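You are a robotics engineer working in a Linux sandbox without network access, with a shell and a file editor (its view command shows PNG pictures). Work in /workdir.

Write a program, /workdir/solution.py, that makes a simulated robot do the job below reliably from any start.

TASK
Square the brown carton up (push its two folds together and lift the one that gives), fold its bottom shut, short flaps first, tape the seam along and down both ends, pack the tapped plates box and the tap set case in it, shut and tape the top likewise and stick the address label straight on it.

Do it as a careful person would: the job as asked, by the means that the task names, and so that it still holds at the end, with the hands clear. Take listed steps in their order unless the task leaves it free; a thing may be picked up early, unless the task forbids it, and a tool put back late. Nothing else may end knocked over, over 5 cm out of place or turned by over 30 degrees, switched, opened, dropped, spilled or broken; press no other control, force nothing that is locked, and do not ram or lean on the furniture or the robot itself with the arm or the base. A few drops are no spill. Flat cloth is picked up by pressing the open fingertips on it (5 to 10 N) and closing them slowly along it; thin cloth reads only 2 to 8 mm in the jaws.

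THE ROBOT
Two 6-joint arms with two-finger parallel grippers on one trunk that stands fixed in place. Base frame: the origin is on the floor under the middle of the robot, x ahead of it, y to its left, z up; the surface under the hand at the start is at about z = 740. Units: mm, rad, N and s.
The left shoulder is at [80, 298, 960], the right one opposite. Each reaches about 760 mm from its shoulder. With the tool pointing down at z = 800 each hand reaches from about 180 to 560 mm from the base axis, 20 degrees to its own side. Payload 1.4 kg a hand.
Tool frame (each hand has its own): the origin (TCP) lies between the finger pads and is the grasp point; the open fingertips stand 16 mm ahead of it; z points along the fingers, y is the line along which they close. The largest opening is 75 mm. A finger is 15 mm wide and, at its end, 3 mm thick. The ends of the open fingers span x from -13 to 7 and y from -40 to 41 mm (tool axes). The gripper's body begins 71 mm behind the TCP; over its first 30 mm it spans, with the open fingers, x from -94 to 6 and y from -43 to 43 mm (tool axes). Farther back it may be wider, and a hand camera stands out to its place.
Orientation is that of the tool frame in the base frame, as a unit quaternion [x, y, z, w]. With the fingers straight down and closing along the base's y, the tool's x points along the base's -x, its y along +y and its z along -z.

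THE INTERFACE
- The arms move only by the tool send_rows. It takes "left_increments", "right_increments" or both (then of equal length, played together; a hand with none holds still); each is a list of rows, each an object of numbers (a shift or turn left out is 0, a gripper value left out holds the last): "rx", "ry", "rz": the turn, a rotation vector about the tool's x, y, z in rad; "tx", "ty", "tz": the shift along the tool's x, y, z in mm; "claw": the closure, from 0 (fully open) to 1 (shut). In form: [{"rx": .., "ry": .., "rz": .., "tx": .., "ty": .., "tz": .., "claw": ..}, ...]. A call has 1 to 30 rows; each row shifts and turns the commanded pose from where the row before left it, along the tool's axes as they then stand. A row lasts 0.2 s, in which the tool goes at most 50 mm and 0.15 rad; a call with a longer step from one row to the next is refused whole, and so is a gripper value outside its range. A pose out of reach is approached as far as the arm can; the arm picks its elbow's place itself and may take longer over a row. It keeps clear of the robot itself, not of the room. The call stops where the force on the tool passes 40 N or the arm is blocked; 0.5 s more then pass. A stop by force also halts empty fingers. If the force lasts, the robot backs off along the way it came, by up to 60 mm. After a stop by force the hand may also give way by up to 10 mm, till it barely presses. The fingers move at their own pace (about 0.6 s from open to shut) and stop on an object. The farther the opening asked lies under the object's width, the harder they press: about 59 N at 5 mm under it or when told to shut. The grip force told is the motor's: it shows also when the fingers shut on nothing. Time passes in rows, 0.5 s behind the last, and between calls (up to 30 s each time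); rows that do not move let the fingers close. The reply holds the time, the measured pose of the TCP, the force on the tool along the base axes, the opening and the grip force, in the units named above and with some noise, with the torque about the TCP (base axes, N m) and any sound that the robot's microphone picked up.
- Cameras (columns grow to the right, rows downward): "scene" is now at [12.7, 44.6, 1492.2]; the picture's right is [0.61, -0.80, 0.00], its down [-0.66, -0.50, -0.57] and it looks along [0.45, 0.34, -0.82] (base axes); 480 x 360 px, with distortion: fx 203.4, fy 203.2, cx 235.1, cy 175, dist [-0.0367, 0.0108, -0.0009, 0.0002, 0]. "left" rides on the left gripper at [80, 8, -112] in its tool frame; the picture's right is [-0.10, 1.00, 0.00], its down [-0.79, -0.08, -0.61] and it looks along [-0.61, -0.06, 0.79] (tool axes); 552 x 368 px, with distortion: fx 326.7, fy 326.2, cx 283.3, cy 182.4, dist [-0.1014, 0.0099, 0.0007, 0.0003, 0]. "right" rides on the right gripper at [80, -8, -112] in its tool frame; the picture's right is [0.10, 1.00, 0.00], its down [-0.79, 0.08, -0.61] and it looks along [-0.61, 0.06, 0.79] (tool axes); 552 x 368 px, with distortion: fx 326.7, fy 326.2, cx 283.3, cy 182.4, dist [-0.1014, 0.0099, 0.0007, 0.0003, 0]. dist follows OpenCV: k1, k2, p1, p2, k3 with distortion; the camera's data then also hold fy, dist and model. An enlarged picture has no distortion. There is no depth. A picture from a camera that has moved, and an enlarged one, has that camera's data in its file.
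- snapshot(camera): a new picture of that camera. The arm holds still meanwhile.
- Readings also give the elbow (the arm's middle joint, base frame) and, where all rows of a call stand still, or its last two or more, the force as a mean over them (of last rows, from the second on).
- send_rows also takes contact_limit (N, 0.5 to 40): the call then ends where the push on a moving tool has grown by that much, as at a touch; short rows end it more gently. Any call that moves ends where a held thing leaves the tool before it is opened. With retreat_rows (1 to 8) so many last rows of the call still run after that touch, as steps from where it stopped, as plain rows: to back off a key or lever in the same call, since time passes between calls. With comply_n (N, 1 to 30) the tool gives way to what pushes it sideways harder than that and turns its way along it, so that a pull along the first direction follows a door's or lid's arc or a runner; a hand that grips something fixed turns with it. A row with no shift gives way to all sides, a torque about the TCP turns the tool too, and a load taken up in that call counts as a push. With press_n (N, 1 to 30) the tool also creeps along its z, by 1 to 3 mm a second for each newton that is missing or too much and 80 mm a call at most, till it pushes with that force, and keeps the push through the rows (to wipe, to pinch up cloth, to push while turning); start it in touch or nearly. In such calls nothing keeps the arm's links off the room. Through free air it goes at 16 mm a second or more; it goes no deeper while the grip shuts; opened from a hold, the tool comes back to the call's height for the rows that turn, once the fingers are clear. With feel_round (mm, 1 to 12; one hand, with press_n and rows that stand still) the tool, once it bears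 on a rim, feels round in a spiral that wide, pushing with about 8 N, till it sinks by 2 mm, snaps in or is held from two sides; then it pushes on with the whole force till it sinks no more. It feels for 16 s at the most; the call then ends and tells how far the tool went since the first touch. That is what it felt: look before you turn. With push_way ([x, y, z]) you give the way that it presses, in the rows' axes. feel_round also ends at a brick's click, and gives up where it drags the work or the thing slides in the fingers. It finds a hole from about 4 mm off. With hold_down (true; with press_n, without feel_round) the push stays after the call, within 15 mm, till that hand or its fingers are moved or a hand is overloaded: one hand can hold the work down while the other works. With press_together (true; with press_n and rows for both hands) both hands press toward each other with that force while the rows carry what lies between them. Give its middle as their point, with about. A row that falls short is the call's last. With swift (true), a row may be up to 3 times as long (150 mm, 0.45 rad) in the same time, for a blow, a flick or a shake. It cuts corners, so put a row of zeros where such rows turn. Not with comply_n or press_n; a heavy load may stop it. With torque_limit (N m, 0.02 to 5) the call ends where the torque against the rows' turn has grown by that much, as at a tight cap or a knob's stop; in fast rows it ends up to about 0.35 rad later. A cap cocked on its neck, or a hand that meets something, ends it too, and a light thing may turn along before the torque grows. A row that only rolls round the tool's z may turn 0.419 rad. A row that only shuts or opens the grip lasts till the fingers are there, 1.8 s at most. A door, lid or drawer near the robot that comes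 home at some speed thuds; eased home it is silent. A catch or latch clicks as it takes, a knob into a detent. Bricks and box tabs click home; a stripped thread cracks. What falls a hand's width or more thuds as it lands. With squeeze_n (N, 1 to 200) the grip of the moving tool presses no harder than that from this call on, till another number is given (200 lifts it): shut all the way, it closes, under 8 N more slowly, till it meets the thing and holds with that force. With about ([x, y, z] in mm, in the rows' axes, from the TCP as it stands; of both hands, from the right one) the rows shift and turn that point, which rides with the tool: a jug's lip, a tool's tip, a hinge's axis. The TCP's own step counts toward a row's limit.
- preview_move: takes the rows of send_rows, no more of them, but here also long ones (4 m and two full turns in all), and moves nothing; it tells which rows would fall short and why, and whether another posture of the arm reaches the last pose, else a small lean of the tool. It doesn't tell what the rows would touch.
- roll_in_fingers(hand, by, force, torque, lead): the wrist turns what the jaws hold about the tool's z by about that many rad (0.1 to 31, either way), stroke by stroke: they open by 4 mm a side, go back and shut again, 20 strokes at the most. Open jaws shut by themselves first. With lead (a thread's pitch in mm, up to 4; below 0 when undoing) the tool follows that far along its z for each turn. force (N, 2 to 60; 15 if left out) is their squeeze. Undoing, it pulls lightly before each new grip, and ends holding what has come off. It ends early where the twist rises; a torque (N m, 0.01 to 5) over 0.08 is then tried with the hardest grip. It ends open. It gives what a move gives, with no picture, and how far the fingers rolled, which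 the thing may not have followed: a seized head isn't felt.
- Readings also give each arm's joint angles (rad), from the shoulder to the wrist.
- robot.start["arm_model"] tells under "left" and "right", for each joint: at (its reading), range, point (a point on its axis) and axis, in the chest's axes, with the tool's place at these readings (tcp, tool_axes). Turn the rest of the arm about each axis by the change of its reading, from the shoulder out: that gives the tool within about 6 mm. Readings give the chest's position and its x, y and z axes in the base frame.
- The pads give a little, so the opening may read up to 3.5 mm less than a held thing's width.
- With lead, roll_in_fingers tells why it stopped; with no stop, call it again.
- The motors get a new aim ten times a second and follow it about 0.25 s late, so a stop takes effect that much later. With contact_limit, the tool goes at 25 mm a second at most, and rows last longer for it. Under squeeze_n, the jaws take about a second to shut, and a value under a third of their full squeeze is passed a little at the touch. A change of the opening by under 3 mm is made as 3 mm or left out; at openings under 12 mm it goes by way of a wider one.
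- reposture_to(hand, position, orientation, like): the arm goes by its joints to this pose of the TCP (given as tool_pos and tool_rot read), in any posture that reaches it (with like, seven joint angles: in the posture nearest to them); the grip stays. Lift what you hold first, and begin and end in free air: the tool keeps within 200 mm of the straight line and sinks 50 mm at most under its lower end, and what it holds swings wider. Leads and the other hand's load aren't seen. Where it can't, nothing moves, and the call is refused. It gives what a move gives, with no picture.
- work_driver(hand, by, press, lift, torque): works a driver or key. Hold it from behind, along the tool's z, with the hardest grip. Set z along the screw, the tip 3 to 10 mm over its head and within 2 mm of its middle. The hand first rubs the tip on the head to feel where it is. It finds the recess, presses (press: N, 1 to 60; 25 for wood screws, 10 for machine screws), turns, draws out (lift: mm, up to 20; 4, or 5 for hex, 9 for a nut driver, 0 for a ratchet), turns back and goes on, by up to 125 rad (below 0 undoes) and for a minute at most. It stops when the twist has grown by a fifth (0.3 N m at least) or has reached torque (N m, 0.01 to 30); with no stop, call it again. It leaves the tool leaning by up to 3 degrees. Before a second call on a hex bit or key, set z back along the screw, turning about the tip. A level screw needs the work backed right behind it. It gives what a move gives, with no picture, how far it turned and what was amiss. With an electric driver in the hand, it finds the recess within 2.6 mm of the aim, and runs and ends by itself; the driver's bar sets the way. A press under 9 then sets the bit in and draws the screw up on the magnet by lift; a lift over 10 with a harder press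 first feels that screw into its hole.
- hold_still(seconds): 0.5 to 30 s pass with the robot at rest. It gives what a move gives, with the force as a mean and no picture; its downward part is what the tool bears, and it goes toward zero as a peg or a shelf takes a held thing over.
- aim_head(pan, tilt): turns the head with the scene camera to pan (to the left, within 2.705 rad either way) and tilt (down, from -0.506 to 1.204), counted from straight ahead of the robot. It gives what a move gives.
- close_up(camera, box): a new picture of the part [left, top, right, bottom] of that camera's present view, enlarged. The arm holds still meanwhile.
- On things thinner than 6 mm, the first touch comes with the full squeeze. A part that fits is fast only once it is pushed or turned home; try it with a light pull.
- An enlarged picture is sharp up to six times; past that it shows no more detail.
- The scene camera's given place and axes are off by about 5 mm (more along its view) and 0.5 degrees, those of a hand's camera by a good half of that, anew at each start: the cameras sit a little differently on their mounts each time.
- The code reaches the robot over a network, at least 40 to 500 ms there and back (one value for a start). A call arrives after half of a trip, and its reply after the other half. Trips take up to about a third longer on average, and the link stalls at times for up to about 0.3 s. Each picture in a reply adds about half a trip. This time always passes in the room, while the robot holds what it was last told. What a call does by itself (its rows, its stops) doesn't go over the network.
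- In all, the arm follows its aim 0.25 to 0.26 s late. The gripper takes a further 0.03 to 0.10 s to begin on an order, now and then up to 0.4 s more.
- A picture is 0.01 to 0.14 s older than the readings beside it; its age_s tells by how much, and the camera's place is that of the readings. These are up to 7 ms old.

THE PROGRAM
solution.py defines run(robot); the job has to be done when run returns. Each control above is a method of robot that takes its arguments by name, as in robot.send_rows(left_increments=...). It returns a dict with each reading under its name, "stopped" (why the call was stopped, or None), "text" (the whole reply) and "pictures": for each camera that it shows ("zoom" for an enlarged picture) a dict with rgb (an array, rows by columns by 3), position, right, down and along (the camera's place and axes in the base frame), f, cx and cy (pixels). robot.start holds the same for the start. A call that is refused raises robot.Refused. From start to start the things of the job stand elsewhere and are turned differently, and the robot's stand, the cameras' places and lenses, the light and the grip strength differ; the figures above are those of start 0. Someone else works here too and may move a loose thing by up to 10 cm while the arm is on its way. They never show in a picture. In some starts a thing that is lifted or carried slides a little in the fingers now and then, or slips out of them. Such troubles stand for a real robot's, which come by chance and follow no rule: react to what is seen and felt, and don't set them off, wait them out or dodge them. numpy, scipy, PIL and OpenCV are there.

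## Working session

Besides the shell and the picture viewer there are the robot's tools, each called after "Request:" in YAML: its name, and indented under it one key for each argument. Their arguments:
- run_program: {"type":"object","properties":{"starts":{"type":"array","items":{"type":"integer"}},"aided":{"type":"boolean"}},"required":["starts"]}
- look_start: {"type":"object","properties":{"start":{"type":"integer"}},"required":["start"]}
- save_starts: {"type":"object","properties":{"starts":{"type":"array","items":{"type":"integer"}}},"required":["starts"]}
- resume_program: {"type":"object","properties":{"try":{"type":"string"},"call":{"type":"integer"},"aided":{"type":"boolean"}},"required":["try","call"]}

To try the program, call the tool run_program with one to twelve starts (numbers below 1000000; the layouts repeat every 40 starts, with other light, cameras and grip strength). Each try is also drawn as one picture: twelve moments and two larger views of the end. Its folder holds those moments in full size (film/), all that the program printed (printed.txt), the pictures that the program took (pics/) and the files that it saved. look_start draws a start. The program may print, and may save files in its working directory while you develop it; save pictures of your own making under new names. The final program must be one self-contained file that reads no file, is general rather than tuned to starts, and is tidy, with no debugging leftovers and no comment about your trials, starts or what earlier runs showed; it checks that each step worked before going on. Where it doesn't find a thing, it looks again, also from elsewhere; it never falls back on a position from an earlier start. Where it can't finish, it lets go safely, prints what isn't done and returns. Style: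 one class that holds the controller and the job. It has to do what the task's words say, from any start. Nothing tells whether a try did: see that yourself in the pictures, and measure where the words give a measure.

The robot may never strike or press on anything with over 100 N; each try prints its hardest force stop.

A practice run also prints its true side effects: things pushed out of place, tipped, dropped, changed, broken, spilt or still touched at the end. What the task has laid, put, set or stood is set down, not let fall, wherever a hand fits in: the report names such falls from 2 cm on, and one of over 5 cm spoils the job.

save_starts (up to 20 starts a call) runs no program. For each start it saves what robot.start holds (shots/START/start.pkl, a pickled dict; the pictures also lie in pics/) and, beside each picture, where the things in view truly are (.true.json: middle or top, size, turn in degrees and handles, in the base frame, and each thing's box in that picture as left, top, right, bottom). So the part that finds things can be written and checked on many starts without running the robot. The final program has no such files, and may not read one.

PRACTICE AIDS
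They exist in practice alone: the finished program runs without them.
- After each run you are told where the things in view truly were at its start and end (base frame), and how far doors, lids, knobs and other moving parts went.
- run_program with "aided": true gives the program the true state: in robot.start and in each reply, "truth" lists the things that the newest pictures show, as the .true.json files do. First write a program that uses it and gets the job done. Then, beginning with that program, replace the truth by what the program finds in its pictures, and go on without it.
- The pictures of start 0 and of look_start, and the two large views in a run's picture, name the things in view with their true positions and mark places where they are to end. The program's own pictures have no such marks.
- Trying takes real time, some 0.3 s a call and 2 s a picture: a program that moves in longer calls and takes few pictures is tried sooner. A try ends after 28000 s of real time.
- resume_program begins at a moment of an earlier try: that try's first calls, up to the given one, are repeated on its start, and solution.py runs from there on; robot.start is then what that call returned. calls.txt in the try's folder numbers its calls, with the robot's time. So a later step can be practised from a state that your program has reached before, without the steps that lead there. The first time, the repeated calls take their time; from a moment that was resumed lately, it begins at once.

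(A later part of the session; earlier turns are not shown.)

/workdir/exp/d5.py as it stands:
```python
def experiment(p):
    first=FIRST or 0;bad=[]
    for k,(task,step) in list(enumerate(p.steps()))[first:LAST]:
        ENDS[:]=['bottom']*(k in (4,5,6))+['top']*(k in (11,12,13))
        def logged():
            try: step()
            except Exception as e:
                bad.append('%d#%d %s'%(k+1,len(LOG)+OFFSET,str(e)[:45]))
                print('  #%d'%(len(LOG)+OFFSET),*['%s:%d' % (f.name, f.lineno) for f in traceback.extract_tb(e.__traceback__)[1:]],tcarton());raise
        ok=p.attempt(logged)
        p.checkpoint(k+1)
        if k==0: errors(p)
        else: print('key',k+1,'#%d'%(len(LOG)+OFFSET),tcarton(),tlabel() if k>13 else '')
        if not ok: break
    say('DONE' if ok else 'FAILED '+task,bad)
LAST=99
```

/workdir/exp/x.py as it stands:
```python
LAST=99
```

```bash
cd /workdir && cat prog/40_look.py && sed -n 295,379p prog/10_geometry.py && sed -n 215,302p prog/20_vision.py
```

```text
    # Looking

    def picture(self, camera, box=None):
        """A new picture, with the camera's true pose and the part that the arms hide."""
        if box:
            shot = self.call('close_up', camera=camera, box=box)['pictures']['zoom']
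        else:
            shot = self.call('snapshot', camera=camera)['pictures'][camera]
        given = pose(shot['position'], np.column_stack([shot['right'], shot['down'], shot['along']]))
        picture = {'rgb': np.asarray(shot['rgb']), 'given': given, 'pose': given @ nudge(self.errors[camera + ' camera']),
                   'focus': vec(shot['f'], shot.get('fy', shot['f'])), 'middle': vec(shot['cx'], shot['cy']),
                   'dist': shot.get('dist', np.zeros(5))}
        if camera == 'scene':
            return dict(picture, hidden=discs(picture, np.vstack([self.balls(hand) for hand in SIDE]), 16))
        picture['pose'] = self.tool(camera) @ inv(self.read_pose(camera)) @ picture['pose']
        hidden = np.zeros(picture['rgb'].shape[:2], np.uint8)
        for finger in np.split(self.balls(camera)[:2 * len(FINGER), :3], 2):
            outline = project(picture, finger[:, None] + 2 * CORNERS).reshape(-1, 2)
            cv2.fillConvexPoly(hidden, cv2.convexHull(np.int32(outline)), 1)
        return dict(picture, hidden=(hidden > 0) | silhouette(picture, placed(self.tool(camera), RAIL)))

    def view(self, points, margin=40):
        """An enlarged picture of the scene camera that holds the points."""
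        pixels = project(self.scene, np.reshape(points, (-1, 1, 3)) + CORNERS * (margin, margin, 0)).reshape(-1, 2)
        size = vec(*self.scene['rgb'].shape[1::-1])
        half = size / 2 * np.clip((np.ptp(pixels, axis=0) / size).max(), 1 / 6, 1)
        middle = np.clip((pixels.min(0) + pixels.max(0)) / 2, half, size - half)
        return self.picture('scene', np.r_[middle - half, middle + half].round().astype(int).tolist())

    def spot(self, name, picture, middle, span, freedom=()):
        """A thing's state from a picture, within a span round the middle, and how well it fits."""
        shows_tape = name == 'gun' and on_edge(middle)  # which has much the colour of the carton
        others = ('carton',) if shows_tape else SOUGHT[name][2]
        alike = sum((bulk(other, self.things[other]) for other in others if other in self.things), [])
        hidden = picture['hidden'] | silhouette(picture, alike)
        if name == 'carton' or shows_tape:
            hidden |= discs(picture, self.misleading, 4)
        if shows_tape and span[0] < 30:
            freedom = 0, 12
            if (inv(gun_frame(middle)) @ picture['pose'])[2, 3] < 0:
                hidden |= silhouette(picture, placed(gun_frame(middle), GUN_PLATE))
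        picture = dict(picture, hidden=hidden)
        solid = shape(name, np.r_[0, 0, 0, middle[3:]])
        if name == 'tapped plates box':
            for other in ('carton', 'tap set case'):
                picture['rgb'] = picture['rgb'] * ~colour_mask(picture, other, self.grey)[..., None]
        if name in ('leaflet', 'label', 'tapped plates box'):
            state, fit = find_bright(picture, solid[0], middle, span)
            return np.r_[state, middle[3:]], fit + 0.25
        mask = colour_mask(picture, name, self.grey)
        if shows_tape:
            mask |= colour_mask(picture, 'carton', self.grey)
        guesses = [np.r_[find_coloured(picture, mask, solid, middle[:3], span), middle[3:]]] + [middle] * int(span[0] < 30)
        return max((fit_outline(picture, mask, lambda state: shape(name, state), guess, np.r_[30, 30, 15, freedom])
                    for guess in guesses), key=lambda pair: pair[1])

    def overview(self):
        """The whole table, or the side of it that the head is turned to."""
        middle = 1100 * self.pan
        half, far = (280, (700, middle, TABLE)) if self.pan else (510, (760, 0, 1020))
        return self.view([(220, middle - half, TABLE), (220, middle + half, TABLE), far], 10)

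    def find(self, name, forms=None, freedom=()):
        """Seeks a thing where it should be, then all over the table and from several turns of the head.
        A lying carton has nearly the outline of a standing one, so its shading decides between those."""
        def credit(picture, state):
            if name in ITEMS and norm(state[3:]) < 13:
                return 0.06 if gap(balls_of(shape(name, state)), self.obstacles(name)) > -10 else -0.1
            return shading_fit(picture, carton_solid(state)) if shaded else 0

        def closely(states, favour=0):
            picture = self.view(corners(shape(name, states[0])))
            seen = [self.spot(name, picture, state, (20, 20, 10), freedom) for state in states]
            return [(state, fit, fit + favour + credit(picture, state)) for state, fit in seen if fit > 0.7]

        self.stand_clear()
        middle, span, _ = SOUGHT[name]
        forms = forms or [self.things.get(name, middle)[3:]]
        shaded = name == 'carton' and len({rest[0] for rest in forms}) > 1
        found = closely([np.r_[self.things[name][:3], rest] for rest in forms], 0.05) if name in self.things else []
        for pan, enough in ((0, 0.88 + shaded), (0.35, 0.8), (-0.3, 0.8)):
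            if any(fit > enough for _, fit, _ in found):
                break
            self.turn_head(pan)
            overview = self.overview()
            for rest in forms:
                seen = [self.spot(name, overview, np.r_[middle[:3] + UP * span * sector, rest], vec(1, 1, 0.25) * span)
                        for sector in (-0.75, -0.25, 0.25, 0.75)]
                for state, _ in sorted(seen, key=lambda pair: -pair[1])[:2]:
                    state[2] = middle[2] + wrapped(state[2] - middle[2], 360 if name == 'gun' else 180)
                    found += closely([state])
        self.turn_head(0)
        if not found:
            raise RuntimeError(f'the {name} is not to be seen')
        self.things[name] = max(found, key=lambda sight: sight[2])[0]
        return self.things[name]

    def still_there(self, name, camera='scene'):
        """Whether a thing is where it was last seen. A hand's camera also sharpens that place."""
        before = self.things[name]
        picture = self.view(corners(shape(name, before))) if camera == 'scene' else self.picture(camera)
        state, fit = self.spot(name, picture, before, (12, 12, 8))
        if fit < 0.75 or norm((state - before)[:3] * (1, 1, 1.5)) > 10:
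            return False
        if camera != 'scene':
            self.things[name] = state
        return True

    def approach(self, name, plan, opening, camera='scene'):
        """Takes hands to the poses that a plan gives for a thing's state, and anew if it is moved meanwhile.
        Where it cannot be told with the hands there, a second clear look at the same place decides."""
        confirmed = False
        for _ in range(4):
            state = self.things[name]
            for hand, T in plan(state).items():
                self.travel(hand, eased(hand, T), opening)
            if self.still_there(name, camera) or confirmed:
                return self.things[name]
            confirmed = norm((self.find(name) - state)[:3]) < 5
        raise RuntimeError(f'the {name} does not stay where it is seen')

    def turn_head(self, pan):
        if pan != self.pan:
            self.call('aim_head', pan=pan, tilt=0.95)
            self.pan, self.scene = pan, self.picture('scene')

    def survey(self):
        def brown(part, plane):
            pixels = np.argwhere(colour_mask(overview, 'carton', self.grey) & part)[:, ::-1]
            return np.pad(on_plane(overview, pixels, plane), ((0, 0), (0, 1)))

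        self.turn_head(0)
        self.stand_clear()
        overview = self.overview()
        self.grey, self.edge = table_colour(overview), table_edge(overview)
        leaflet = shape('leaflet', self.find('leaflet'))
        self.misleading = brown(silhouette(overview, leaflet), leaflet[0][0])
        for name in list(SOUGHT)[1:]:
            self.find(name)
        table = [(pose((self.edge + 1005, 0, TABLE)), vec(1000, 2000, 0))] + carton_solid(self.things['carton'])
        self.misleading = np.r_[self.misleading, brown(~silhouette(overview, table, 4), pose(UP * TABLE))]

    def outlooks(self, hand, plane, count):
        """Poses from which a hand's camera sees the middle of a plane, each unlike the others."""
        solid, poses = self.obstacles() + TABLE_TOP, []
        for _ in range(1000):
            eye = self.random.uniform((200, -100, 880), (560, 420, 1160)) * (1, SIDE[hand], 1)
            sight = unit(plane[:3, 3] - eye)
            T = tip_pose(eye, axes(sight, AHEAD) @ rz(self.random.uniform(0, 360)) @ ry(24), CAMERA)
            if (sight @ plane[:3, 2] < -0.55 and 150 < norm(plane[:3, 3] - eye) < 480 and self.slack(hand, T) > 10
                    and gap(self.balls(hand, T, 75), solid) > 55):
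                poses.append(T)
        if len(poses) <= count:
            return poses
        joints = np.array([ik(hand, T) for T in poses]) * (2, 2, 2, 1.5, 1.5, 0.7)
        chosen = [np.argmax(norm(joints - joints.mean(0)))]
        while len(chosen) < count:
            chosen.append(np.argmax(cdist(joints, joints[chosen]).min(1)))
        return [poses[k] for k in chosen]

    def views_from(self, hand, T, sheets):
        """What a hand's camera sees of the printed sheets from a pose."""
        self.travel(hand, T, 75)
        self.wait(0.5)
        picture, read = self.picture(hand), self.read_pose(hand)
        rounds = ((3, 36), (1.5, 8), (1, 5)) if len(sheets) == 1 else ((1.2, 16), (0.8, 5))
        seen = {name: pixels for name, sheet in sheets.items() if (pixels := sighting(sheet, picture, rounds))}
        return [{'hand': hand, 'joints': ik(hand, read), 'seen': seen,
                 'picture': dict(picture, pose=inv(read) @ picture['given'])}] if seen else []

    def calibrate(self):
        """Finds the errors of the arms and the cameras' mounts from printed things that all the cameras see."""
        self.survey()
        sheets, views = {}, []
        for tour in ({'leaflet': 7}, {'label': 4, 'tap set case': 4}):
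            for name in tour:
                B, half = shape(name, self.things[name])[0]
                sheets[name] = self.view(corners([(B, half)]), 15), B @ pose(UP * half[2]), half - 8
            for hand in SIDE:
                poses = [T for name, count in tour.items() for T in self.outlooks(hand, sheets[name][1], count)]
                for T in sorted(poses, key=lambda T: ik(hand, T)[5]):
                    views += self.views_from(hand, T, sheets)
                self.stand_clear(hand)
            self.errors = adjustment(sheets, views)
            self.survey()
    solid = []
    for (wall, half, height), upper, lower in zip(walls(state[SHEAR]), state[UPPER], state[LOWER]):
        solid.append((wall, vec(CARD / 2, half, height)))
        for end, fold in ((1, upper), (-1, lower)):
            flap = wall @ pose(UP * end * height, ry(-end * fold)) @ pose(UP * end * FLAP / 2)
            solid.append((flap, vec(CARD / 2, half - 3, FLAP / 2)))
    return placed(carton_frame(state), solid)


# The gun's frame lies in its roller, with x along the handle and y toward the side of the roll.
ROLLER, TAPE_ROLL, GUN_MIDDLE, GUN_WEIGHT = 12, vec(-109, 58, 0), vec(-120, 48, 0), 4.0
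GUN_HANDLE = [(pose((-235, 33, 0)), vec(64, 11, 15))]
GUN_HUB = [(pose(TAPE_ROLL + UP * 25, rz(angle)), vec(35, 9.4, 0.5)) for angle in range(0, 180, 30)]
# Of a gun that lies upside down, its side plate leaves only these red parts in view.
GUN_UNDERSIDE = [(pose((-250, 33, 7)), vec(41, 11, 15))] + [
    (pose(TAPE_ROLL + (0, 14 + depth, -25)), vec(half, depth, 0.5)) for half, depth in ((31, 3), (24, 8), (11, 11))]
GUN_HEAD = ([(pose((-40, 25, 0)), vec(32, 22, 28)), (pose(), vec(12, 12, 27))]
            + [(pose(TAPE_ROLL, rz(angle)), vec(54, 22, 27)) for angle in range(0, 180, 45)])
GUN_PLATE = [(pose((-150, 36, -28)), vec(56, 30, 1)), (pose((-62, 22, -28), rz(-20)), vec(60, 24, 1))]
# Roll and nose angle of the gun at rest: on either side, on its back, or on its tape roll.
GUN_RESTS = [(0, 0), (180, 0), (90, 6.5), (-90, 21.5), (-90, -2), (-90, -25), (-90, -48)]


def gun_frame(state):
    """For the gun on the table; its state gives the middle of the tape roll, and goes on with its roll and nose angle."""
    roll, nose = state[3:]
    return on_table(state, 56 if on_edge(state) else 29) @ pose(rot=ry(-nose) @ rx(roll)) @ pose(-TAPE_ROLL)


def on_edge(state):
    return abs(state[ROLL]) == 90


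# An item's state goes on with its roll, its pitch and its lift off the table; these are some that a fall may leave.
LIFT = 5
LEVEL_RESTS = [(0, 0, 0), (90, 0, 0), (-90, 0, 0), (0, 0, 28), (0, 0, 45)]
LEANING_RESTS = [(roll, 0, 0) for roll in (30, -30, 60, -60)] + [(0, pitch, 0) for pitch in (20, -20, 40, -40, 90)]


def item_frame(name, state):
    roll, pitch, lift = state[3:]
    rot = ry(pitch) @ rx(roll)
    return on_table(state, lift + abs(rot[2]) @ ITEMS[name] / 2) @ pose(rot=rot)


def leaflet_frame(state):
    """The middle of the sheet, with z out of its face; its state gives the middle of its foot."""
    return on_table(state, 3) @ pose(rot=ry(LEAFLET_LEAN - 90)) @ pose((150, 0, 0))


def shape(name, state):
    """The part of a thing that is known by its colour."""
    if name == 'carton':
        return carton_solid(state)
    if name == 'gun':
        red = GUN_UNDERSIDE if state[ROLL] else GUN_HANDLE + GUN_HUB
        return placed(gun_frame(state), GUN_HANDLE + GUN_HEAD[1:] if on_edge(state) else red)
    if name == 'label':
        return [(on_table(state, LABEL_LEVEL - TABLE), LABEL / 2)]
    if name == 'leaflet':
        return [(leaflet_frame(state), vec(148.5, 210, 1))]
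    return [(item_frame(name, state), ITEMS[name] / 2)]


def bulk(name, state):
    """The room that a thing takes, with its feeder or stand."""
    if name == 'gun':
        return placed(gun_frame(state), GUN_HANDLE + GUN_HEAD)
    if name == 'label':
        return shape(name, state) + [(on_table(state) @ pose((26, 0, 37)), vec(59, 60, 37))]
    if name == 'leaflet':
        return [(leaflet_frame(state) @ pose((0, 0, -40)), vec(150, 210, 41))]
    return shape(name, state)


def frame(name, state):
    """The frame in which a thing's grips are given. An item on its side is gripped as if it lay flat."""
    if name in ITEMS:
        return item_frame(name, state * (1, 1, 1, 0, 0, 1))
    return gun_frame(state) if name == 'gun' else shape(name, state)[0][0]


LOADS = {name: balls_of(solid, 30)[:, :3] for name, solid in [
    ('gun', GUN_HANDLE + GUN_HEAD), ('label', [(pose(), LABEL / 2)]),
    *((name, [(pose(), size / 2)]) for name, size in ITEMS.items())]}

    for pitch, reach in rounds:
        points, pixels = matches(reference, picture, plane, half, pitch, reach)
        if len(points) < 5:
            return None
        picture = moved(least_squares(lambda change: np.r_[(project(moved(change), points) - pixels).ravel(),
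                                                           change / 3], np.zeros(6)).x)
    return project(reference, points), pixels


def fingertips(pictures):
    """Pixels of the open fingers' tips, from pictures of one hand that have their pose in its frame."""
    steady = np.percentile([picture['rgb'].mean(-1) for picture in pictures], 70, axis=0)
    tips = []
    for x, y in project(pictures[0], OPEN_TIPS).astype(int) - 25:
        window = steady[y:y + 60, x:x + 50]
        rows, columns = np.nonzero(binary_opening(window < (np.percentile(window, 3) + np.median(window)) / 2))
        tips.append((x + columns[rows < rows.min() + 3].mean(), y + rows.min() - 0.5))
    return np.array(tips)


# How far things usually are from where they are read: six joints, or a shift and a turn.
USUAL_ERRORS = {'scene camera': (5, 5, 8, 0.5, 0.5, 0.5), 'leaflet': (0, 0, 20, 5, 5, 0),
                **{hand + ' base': (4, 4, 4, 1, 1, 0) for hand in SIDE},
                **{hand + ' joints': (1, 1, 1, 3, 3, 3) for hand in SIDE},
                **{hand + ' camera': (2, 2, 3, 0.3, 0.3, 0.3) for hand in SIDE}}
PLAY = np.radians([0.05, 0.05, 0.05, 0.2, 0.2, 0.35])


def stand(hand, errors):
    return pose(base(hand)) @ nudge(errors[hand + ' base']) @ pose(-base(hand))


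def true_tool(hand, q, errors):
    """The pose of the tool at the motors' readings q."""
    return stand(hand, errors) @ fk(hand, q + np.radians(errors[hand + ' joints']) - sag(hand, q))


def adjustment(sheets, views):
    """The errors of the arms and of the cameras' mounts under which all views of the sheets agree."""
    pictures = {hand: [view['picture'] for view in views if view['hand'] == hand] for hand in SIDE}
    if min(map(len, pictures.values())) < 3:
        raise RuntimeError("the hands' cameras do not see the leaflet")
    tips = {hand: fingertips(pictures[hand]) for hand in SIDE}

    def errors_of(shares):
        return dict(zip(USUAL_ERRORS, shares.reshape(-1, 6) * list(USUAL_ERRORS.values())))

    def miss(view, errors, played=0):
        hand, picture = view['hand'], view['picture']
        camera = true_tool(hand, view['joints'] + played, errors) @ picture['pose'] @ nudge(errors[hand + ' camera'])
        misses = []
        for name, (there, here) in view['seen'].items():
            reference, plane, _ = sheets[name]
            points = on_plane(dict(reference, pose=reference['given'] @ nudge(errors['scene camera'])), there,
                              plane @ nudge(errors.get(name, np.zeros(6))))
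            misses.append((project(dict(picture, pose=camera), points) - here) * 9 / np.sqrt(len(here) + 30))
        return np.concatenate(misses, None)

    def misfit(shares):
        errors = errors_of(shares)
        misses = [project(dict(first, pose=first['pose'] @ nudge(errors[hand + ' camera'])), OPEN_TIPS) - tips[hand]
                  for hand, (first, *_) in pictures.items()]
        for view, effect in zip(views, effects):
            whole = miss(view, errors)
            played = np.linalg.solve(effect @ effect.T + np.eye(6), effect @ whole)
            misses += [whole - played @ effect, played]
        misses = np.concatenate(misses, None)
        return np.r_[misses / (1 + misses ** 2) ** 0.25, shares]

    shares = np.zeros(6 * len(USUAL_ERRORS))
    for _ in range(2):
        guess = errors_of(shares)
        effects = [[miss(view, guess, step) for step in np.diag(PLAY)] - miss(view, guess) for view in views]
        fit = least_squares(misfit, shares, ftol=1e-2)
        shares = fit.x
    if fit.cost > 40 * len(views):
        raise RuntimeError('the cameras do not agree')
    return errors_of(shares)


# Where each thing is sought (middle and span of x, y and yaw), and the things that look like it.
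SOUGHT = {'leaflet': (vec(610, -50, 0), (130, 250, 14), ()),
          'label': (vec(560, 150, 0), (210, 300, 70), ('leaflet',)),
          'gun': (vec(480, -270, 100, 0, 0), (240, 270, 180), ()),
          'carton': (np.r_[420, -70, 15, form(90, 88)], (170, 220, 85), ('gun',)),
          'tap set case': (vec(450, 200, 0, 0, 0, 0), (230, 500, 90), ('label',)),
          'tapped plates box': (vec(450, 200, 0, 0, 0, 0), (230, 500, 90), ('leaflet', 'label'))}
```

```bash
cd /workdir && cat /tmp/a.py; ls -la /tmp/edge.pkl; cat prog/50_handling.py prog/90_job.py
```

```text
exec(open('/workdir/tools/v.py').read())
from multiprocessing import Pool
def one(a):
    name,d,P,g=a;p=Packer.__new__(Packer);p.__dict__.update(d);p.things=P[0]['things'];middle,span,_=SOUGHT['gun']
    c,h=vec(*g['centre']),vec(*g['handles'][0]);nose=bearing(((c-h)@rz(g['yaw']))[::2])+11.5;true=np.r_[(h+rz(g['yaw'])@ry(-nose)@vec(126,0,-25))[:2],g['yaw']%360,nose]
    t=time.process_time();out=[]
    for rest in GUN_RESTS:
        seen=[p.spot('gun',P[0],np.r_[middle[:3]+UP*span*sector,rest],vec(1,1,.25)*span) for sector in(-.75,-.25,.25,.75)]
        for st,f0 in sorted(seen,key=lambda x:-x[1])[:2]:
            def cover(q):
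                uv=project(q,corners(shape('gun',st))).reshape(-1,2);H,W=q['rgb'].shape[:2]
                return (np.mean((uv>0).all(1)&(uv<(W,H)).all(1))>.97)*q['focus'][0]
            q=max(P,key=cover);s,f=p.spot('gun',q,st,(20,20,10));out.append((f,s,q))
    out.sort(key=lambda x:-x[0]);s=out[0][1]
    return name,I(true),[(I(s),round(float(f),2)) for f,s,_ in out[:4]],round(max(p.grip_room(R,'gun',s,g) for g in flank_grips(s) or CARRYING_GRIPS)),round(time.process_time()-t),cv2.resize(draw(out[0][2],shape('gun',s)+placed(gun_frame(s),GUN_PLATE)),(384,288))
with Pool(4) as Q: r=Q.map(one,pickle.load(open('/tmp/edge.pkl','rb')))
for a in r: print(*a[:-1])
tile([a[-1] for a in r],4)
-rw-r--r-- 1 agent agent 229533898 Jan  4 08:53 /tmp/edge.pkl

    # Picking and placing

    def pick(self, hand, name, grips, squeeze=200):
        """Lifts a thing by the handiest of some grips, and gives the state in which it lay."""
        def above(state):
            nonlocal grip
            grip = max(grips, key=lambda grip: self.grip_room(hand, name, state, grip))
            if self.grip_room(hand, name, state, grip) < np.clip(expected - 3, -10, 3):
                raise RuntimeError(f'there is no room to grip the {name}')
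            return {hand: shifted(frame(name, state) @ grip @ pose((30, 0, 0)), UP * 80)}

        width, grip = grip_width(name, grips[0]), None
        opening = min(width + 30, 72)
        expected = max(self.grip_room(hand, name, self.things[name], grip) for grip in grips)
        for _ in range(3):
            F = frame(name, self.approach(name, above, 75, hand))
            self.move({hand: [eased(hand, shifted(F @ grip, UP * 45)), F @ grip]}, 70, {hand: opening})
            if 0.45 * width < self.grip(hand, 0, squeeze) < width + 3:
                self.held[hand] = name, grip
                state = self.things.pop(name)
                self.lifted[hand] = self.holding(hand, shifted(F, UP * 42))
                self.move({hand: self.lifted[hand]}, 90)
                return state
            self.grip(hand, opening)
            self.move({hand: eased(hand, shifted(F @ grip, UP * 60))})
            self.find(name)
        raise RuntimeError(f'the {name} cannot be gripped')

    def grip_room(self, hand, name, state, grip):
        T = frame(name, state) @ grip
        return min(self.room(hand, [shifted(T, UP * height) for height in (0, 8, 55)], grip_width(name, grip) + 20,
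                             self.obstacles(name)), 16)

    def freed(self, hand, name, grips):
        """Whether a thing had too little room for any of some grips, and has been dragged into the open."""
        cramped = max(self.grip_room(hand, name, self.things[name], grip) for grip in grips) < 4
        return cramped and self.drag(hand, name)

    def drag(self, hand, name):
        """Draws a thing by shut fingertips on its top the freest way, if they get there."""
        def room_along(way):
            x, y, _ = top + way
            return (sum(min(gap(balls + np.r_[way * part, 0], others), 50) for part in (0.2, 0.5, 1))
                    + 3 * min(x - self.edge - 50, y + 420, 0) + min(400 - norm((top + way - base(hand))[:2]), 0))

        solid, others = bulk(name, self.things[name]), self.obstacles(name)
        balls, middle = balls_of(solid), solid[-1][0][:3, 3]
        top = np.r_[middle[:2], balls[norm(balls[:, :2] - middle[:2]) < 18, 2].max()]
        way = max((rz(angle) @ AHEAD * 80 for angle in range(0, 360, 20)), key=room_along)
        rots = [axes(rz(toward) @ (sin(lean), 0, -cos(lean)), rz(spin) @ AHEAD)
                for lean in (3, 10, 17) for toward in range(0, 360, 45) for spin in range(60, 301, 30)]
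        rooms = [min(self.room(hand, [tip_pose(top + by, rot) for by in (UP * 40, 0, way)], 0, others), 14) for rot in rots]
        if max(rooms) < 0:
            return False
        T = tip_pose(top, rots[np.argmax(rooms)])
        self.travel(hand, shifted(T, UP * 40), 0)
        for height in range(18, -37, -6):
            self.move({hand: shifted(T, UP * height)}, 40)
            if self.readings[hand + '_wrist_force'][2] > 11:
                break
        self.move({hand: shifted(self.aim(hand), way)}, 30)
        self.relax(hand)
        self.move({hand: eased(hand, shifted(self.aim(hand), UP * 50))})
        self.things[name] = self.things[name] + np.pad(way[:2], (0, len(self.things[name]) - 2))
        return True

    def holding(self, hand, F, force=(0, 0, 0)):
        """The command that puts the frame of what a hand holds at F, pushing there with a force."""
        name, grip = self.held[hand]
        weight = (at(F, GUN_MIDDLE), UP * GUN_WEIGHT) if name == 'gun' else (F[:3, 3], UP * ITEM_WEIGHT)
        return loaded(hand, F @ grip, weight, (F[:3, 3], vec(*force)))

    def lower(self, hand, F):
        """Lowers what a hand holds into a frame just below, or till it is felt to bear on something."""
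        for T in [self.holding(hand, shifted(F, UP * height)) for height in (32, 24, 16, 8)] + [F @ self.held[hand][1]]:
            if self.readings[hand + '_wrist_force'][2] < 14:
                self.move({hand: T}, 40)

    def put(self, hand, state):
        F = frame(self.held[hand][0], state)
        self.travel(hand, self.holding(hand, shifted(F, UP * 40)))
        self.lower(hand, F)
        self.release(hand, state)

    def release(self, hand, state):
        self.grip(hand, self.opening(hand) + 20)
        self.things[self.held.pop(hand)[0]] = state
        closing = self.aim(hand)[:3, 1]
        self.move({hand: shifted(self.aim(hand), unit(UP - closing * closing[2]) * 55)})

    def parking_place(self, name, zone):
        """A place at the left for the item in the left hand, clear of a zone of balls; nearer if it is packed sooner."""
        others, wanted = self.obstacles(), 300 + 200 * list(ITEMS).index(name)

        def merit(state):
            solid = shape(name, state)
            return min(gap(zone, solid) - 30, gap(balls_of(solid), others) - 30,
                       self.grip_room(L, name, state, self.held[L][1])) - abs(state[1] - wanted) / 200

        return max((vec(x, y, yaw, 0, 0, 0) for y in range(300, 541, 40) for x in (360, 400, 440) for yaw in (0, 180)),
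                   key=merit)

    def find_item(self, name):
        """An item's state. If it has fallen onto something, it is first drawn or lifted off that."""
        self.stand_clear()
        for _ in range(5):
            if name in self.things and self.still_there(name):
                break
            self.things.pop(name, None)
            state = self.find(name, LEVEL_RESTS + LEANING_RESTS, (12, 12))
            level = min(LEVEL_RESTS, key=lambda rest: norm(state[3:] - rest))
            if norm(state[3:] - level) > 13:
                self.drag(L, name)
                del self.things[name]
            elif self.find(name, [level])[LIFT]:
                self.park(name, balls_of(carton_solid(self.things['carton'])))
        return self.find(name)

    def park(self, name, zone):
        grips = [item_grip(name, end, offset, pitch)
                 for offset in (0, 20, -20) for pitch in (0, 15, -15, 30) for end in (0, 180)]
        if self.freed(L, name, grips):
            self.find(name)
        self.pick(L, name, grips, ITEM_SQUEEZE)
        self.put(L, self.parking_place(name, zone))

    # The job

    def let_go(self):
        """Draws the hands out of a step that has gone wrong, and sets down what they still hold."""
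        for hand in (R, L):
            if hand in self.held and max(self.opening(hand), 0) < 0.45 * grip_width(*self.held[hand]):
                del self.held[hand]
            self.relax(hand)
            if hand not in self.held:
                self.grip(hand, self.opening(hand) + 8)
        for hand in (R, L):
            way = [eased(hand, shifted(self.aim(hand), UP * (20 if hand in self.held else 50)))]
            while len(way) < 10 and gap(self.balls(hand, way[-1]), self.obstacles()[len(ROBOT):] + TABLE_TOP) < 20:
                way.append(eased(hand, shifted(way[-1], UP * 20)))
            self.move({hand: way}, 60)
            self.stand_clear(hand)
        for hand, (name, _) in list(self.held.items()):
            if name == 'gun':
                self.put(hand, self.gun_rest())
            elif name in ITEMS:
                self.put(hand, self.parking_place(name, balls_of(carton_solid(self.things['carton']))))
        self.stand_clear()

    def attempt(self, step):
        """Whether a step works within a few tries. After each that fails, the hands let go."""
        def works(action):
            try:
                action()
                return True
            except (RuntimeError, self.robot.Refused) as trouble:
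                print(f'Trouble: {trouble}')
                return False

        for _ in range(6):
            if works(step):
                return True
            for _ in range(3):
                if works(self.let_go):
                    break
        return False

    def steps(self):
        return [('find the things', self.calibrate),
                ('square the carton', self.square),
                ('stand it bottom up', self.stand_up),
                ('move it to the work spot', self.settle),
                ('fold the first bottom flap', self.crease_short),
                ('fold the other bottom flaps', self.fold_rest),
                ('tape the bottom', self.tape),
                ('turn the carton upright', self.turn_upright),
                ('move it back to the work spot', self.settle),
                *((f'pack the {name}', lambda name=name: self.pack(name)) for name in ITEMS),
                ('fold the first top flap', self.crease_short),
                ('fold the other top flaps', self.fold_rest),
                ('tape the top', self.tape),
                ('stick the label on', self.label),
                ('press the label down', self.press_label),
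                ('put the tape gun back', self.return_gun)]

    def work(self):
        steps = self.steps()
        while steps and self.attempt(steps[0][1]):
            del steps[0]
        print('Not done: ' + '; '.join(task for task, _ in steps) if steps else 'The carton is packed, taped and labelled.')


def run(robot):
    Packer(robot).work()
```

```bash
cd /workdir && ./show fit_outline && echo 'ROUNDS=0' > exp/x.py; ./build -r 123_start214 d0 exp/d5.py exp/d30.py exp/x.py
```

```text
def fit_outline(picture, mask, solid_of, state, freedom):
    """The state near a given one whose solid has the mask's outline; and how well they agree, up to 1."""
    pixel = norm(vec(*state[:2], TABLE) - picture['pose'][:3, 3]) / picture['focus'][0]
    unseen = np.pad(binary_dilation(picture['hidden'], iterations=2)[2:-2, 2:-2], 2, constant_values=True)
    outside = distance_transform_edt(~(mask | unseen))
    rim = np.argwhere(border(mask) & ~unseen & silhouette(picture, solid_of(state), 35))[:, ::-1]
    rim = rim[::1 + len(rim) // 300]
    free = np.flatnonzero(freedom)
    shares = np.linspace(0, 1, 4)[:, None, None, None]

    def changed(change):
        return state + np.bincount(free, change * freedom[free], len(state))

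    def misfit(change):
        pixels = project(picture, corners(solid_of(changed(change))))
        depths = []
        for box in pixels:
            hull = box[cv2.convexHull(np.float32(box), returnPoints=False)[:, 0]]
            normals = (np.roll(hull, -1, 0) - hull)[:, ::-1] * (1, -1)
            depths.append(((rim @ normals.T - (hull * normals).sum(1)) / (norm(normals) + 1e-9)).max(1))
        edges = pixels[:, EDGES[:, 0]] * shares + pixels[:, EDGES[:, 1]] * (1 - shares)
        beyond = np.maximum(sample(outside, edges, 0).ravel() - 0.5, 0)
        return np.r_[(np.min(depths, 0) + 0.5) * pixel, 0.5 * beyond * pixel, 3 * change]

    change = np.zeros(len(free))
    for loss in ('soft_l1', 'cauchy'):
        change = least_squares(misfit, change, loss=loss, f_scale=2, xtol=1e-3, ftol=1e-4, max_nfev=25).x
    solid = solid_of(changed(change))
    whole = silhouette(picture, solid)
    model = whole & ~unseen
    spilt = mask & silhouette(picture, solid, 35) & ~binary_fill_holes(silhouette(picture, solid, 2)) & ~unseen
    outline = border(binary_fill_holes(whole)) & ~unseen
    met = (distance_transform_edt(~border(mask))[outline] * pixel < 4).sum() / max(outline.sum(), 20)
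    return changed(change), (met + (model & mask).sum() / max((model | spilt).sum(), whole.sum() / 8, 50)) / 2

resume 123_start214 455
```

Request:
resume_program:
  try: "123_start214"
  call: 455
  aided: true

```text
start 214: the program ran to its end; ended at 1047 s after 94 calls; force stops 0; side effects: none; picture: runs/124_start214/film.png
truly, at the start (base frame, mm): brown carton middle [462.0, -60.0, 742.0], turned -90.0 degrees; tapped plates box middle [384.0, 226.0, 762.0], turned 10.0 degrees; brown carton inside top [422.0, -60.0, 813.0], turned -90.0 degrees; tap set case middle [507.0, 114.0, 754.0], turned 71.0 degrees; address label middle [622.0, 190.0, 815.0], turned -90.0 degrees; brown carton front bottom flap middle [381.0, -60.0, 742.0], turned to 0.0 degrees (shut 90.0, open 0.0); brown carton left bottom flap middle [385.0, -30.0, 748.0], turned to 0.0 degrees (shut 90.0, open 0.0); brown carton back bottom flap middle [381.0, -200.0, 751.0], turned to 0.0 degrees (shut 90.0, open 0.0); brown carton left wall middle [462.0, -30.0, 748.0], turned to 2.0 degrees (shut 90.0, open 0.0); brown carton back wall middle [462.0, -200.0, 751.0], turned to 178.0 degrees (shut 90.0, open 0.0); brown carton left top flap middle [539.0, -30.0, 748.0], turned to 0.0 degrees (shut 90.0, open 0.0); brown carton front top flap middle [543.0, -60.0, 742.0], turned to 0.0 degrees (shut 90.0, open 0.0); brown carton back top flap middle [543.0, -200.0, 751.0], turned to 0.0 degrees (shut 90.0, open 0.0); thick washer middle [213.0, 451.0, 774.0], turned 0.0 degrees; red tape gun middle [501.0, -426.0, 769.0], turned 10.0 degrees; label feeder middle [648.0, 190.0, 777.0], turned -90.0 degrees
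truly, at the end (base frame, mm): brown carton middle [367.0, -112.0, 856.0], turned -32.0 degrees; tapped plates box middle [369.0, 499.0, 762.0], turned 0.0 degrees; brown carton inside top [404.0, -51.0, 896.0], turned -32.0 degrees; tap set case middle [370.0, 337.0, 754.0], turned 180.0 degrees; address label middle [622.0, 190.0, 815.0], turned -90.0 degrees
truly, parts that move: brown carton front bottom flap turns from 90 (shut) to 0 (open) degrees: 0 at the start, 0 to 90.4 on the way, 90.2 at the end; brown carton left bottom flap turns from 90 (shut) to 0 (open) degrees: 0 at the start, -1 to 100.4 on the way, 90 at the end; brown carton back bottom flap turns from 90 (shut) to 0 (open) degrees: 0 at the start, -0.2 to 90.4 on the way, 90.3 at the end; brown carton left wall turns from 90 (shut) to 0 (open) degrees: 2 at the start, 2 to 135 on the way, 88.5 at the end; brown carton back wall turns from 90 (shut) to 0 (open) degrees: 178 at the start, 45 to 178 on the way, 91.5 at the end; brown carton left top flap turns from 90 (shut) to 0 (open) degrees: 0 at the start, 0 to 0 on the way, 0 at the end; brown carton front top flap turns from 90 (shut) to 0 (open) degrees: 0 at the start, -1.3 to 7.7 on the way, 1.1 at the end; brown carton back top flap turns from 90 (shut) to 0 (open) degrees: 0 at the start, -2.4 to 9.8 on the way, -1.8 at the end
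ok True
```

```bash
cd /workdir && ./build exp/d5.py exp/d30.py && df -h /workdir | tail -1
```

```text
/dev/vda        252G   12G   70G  15% /
```

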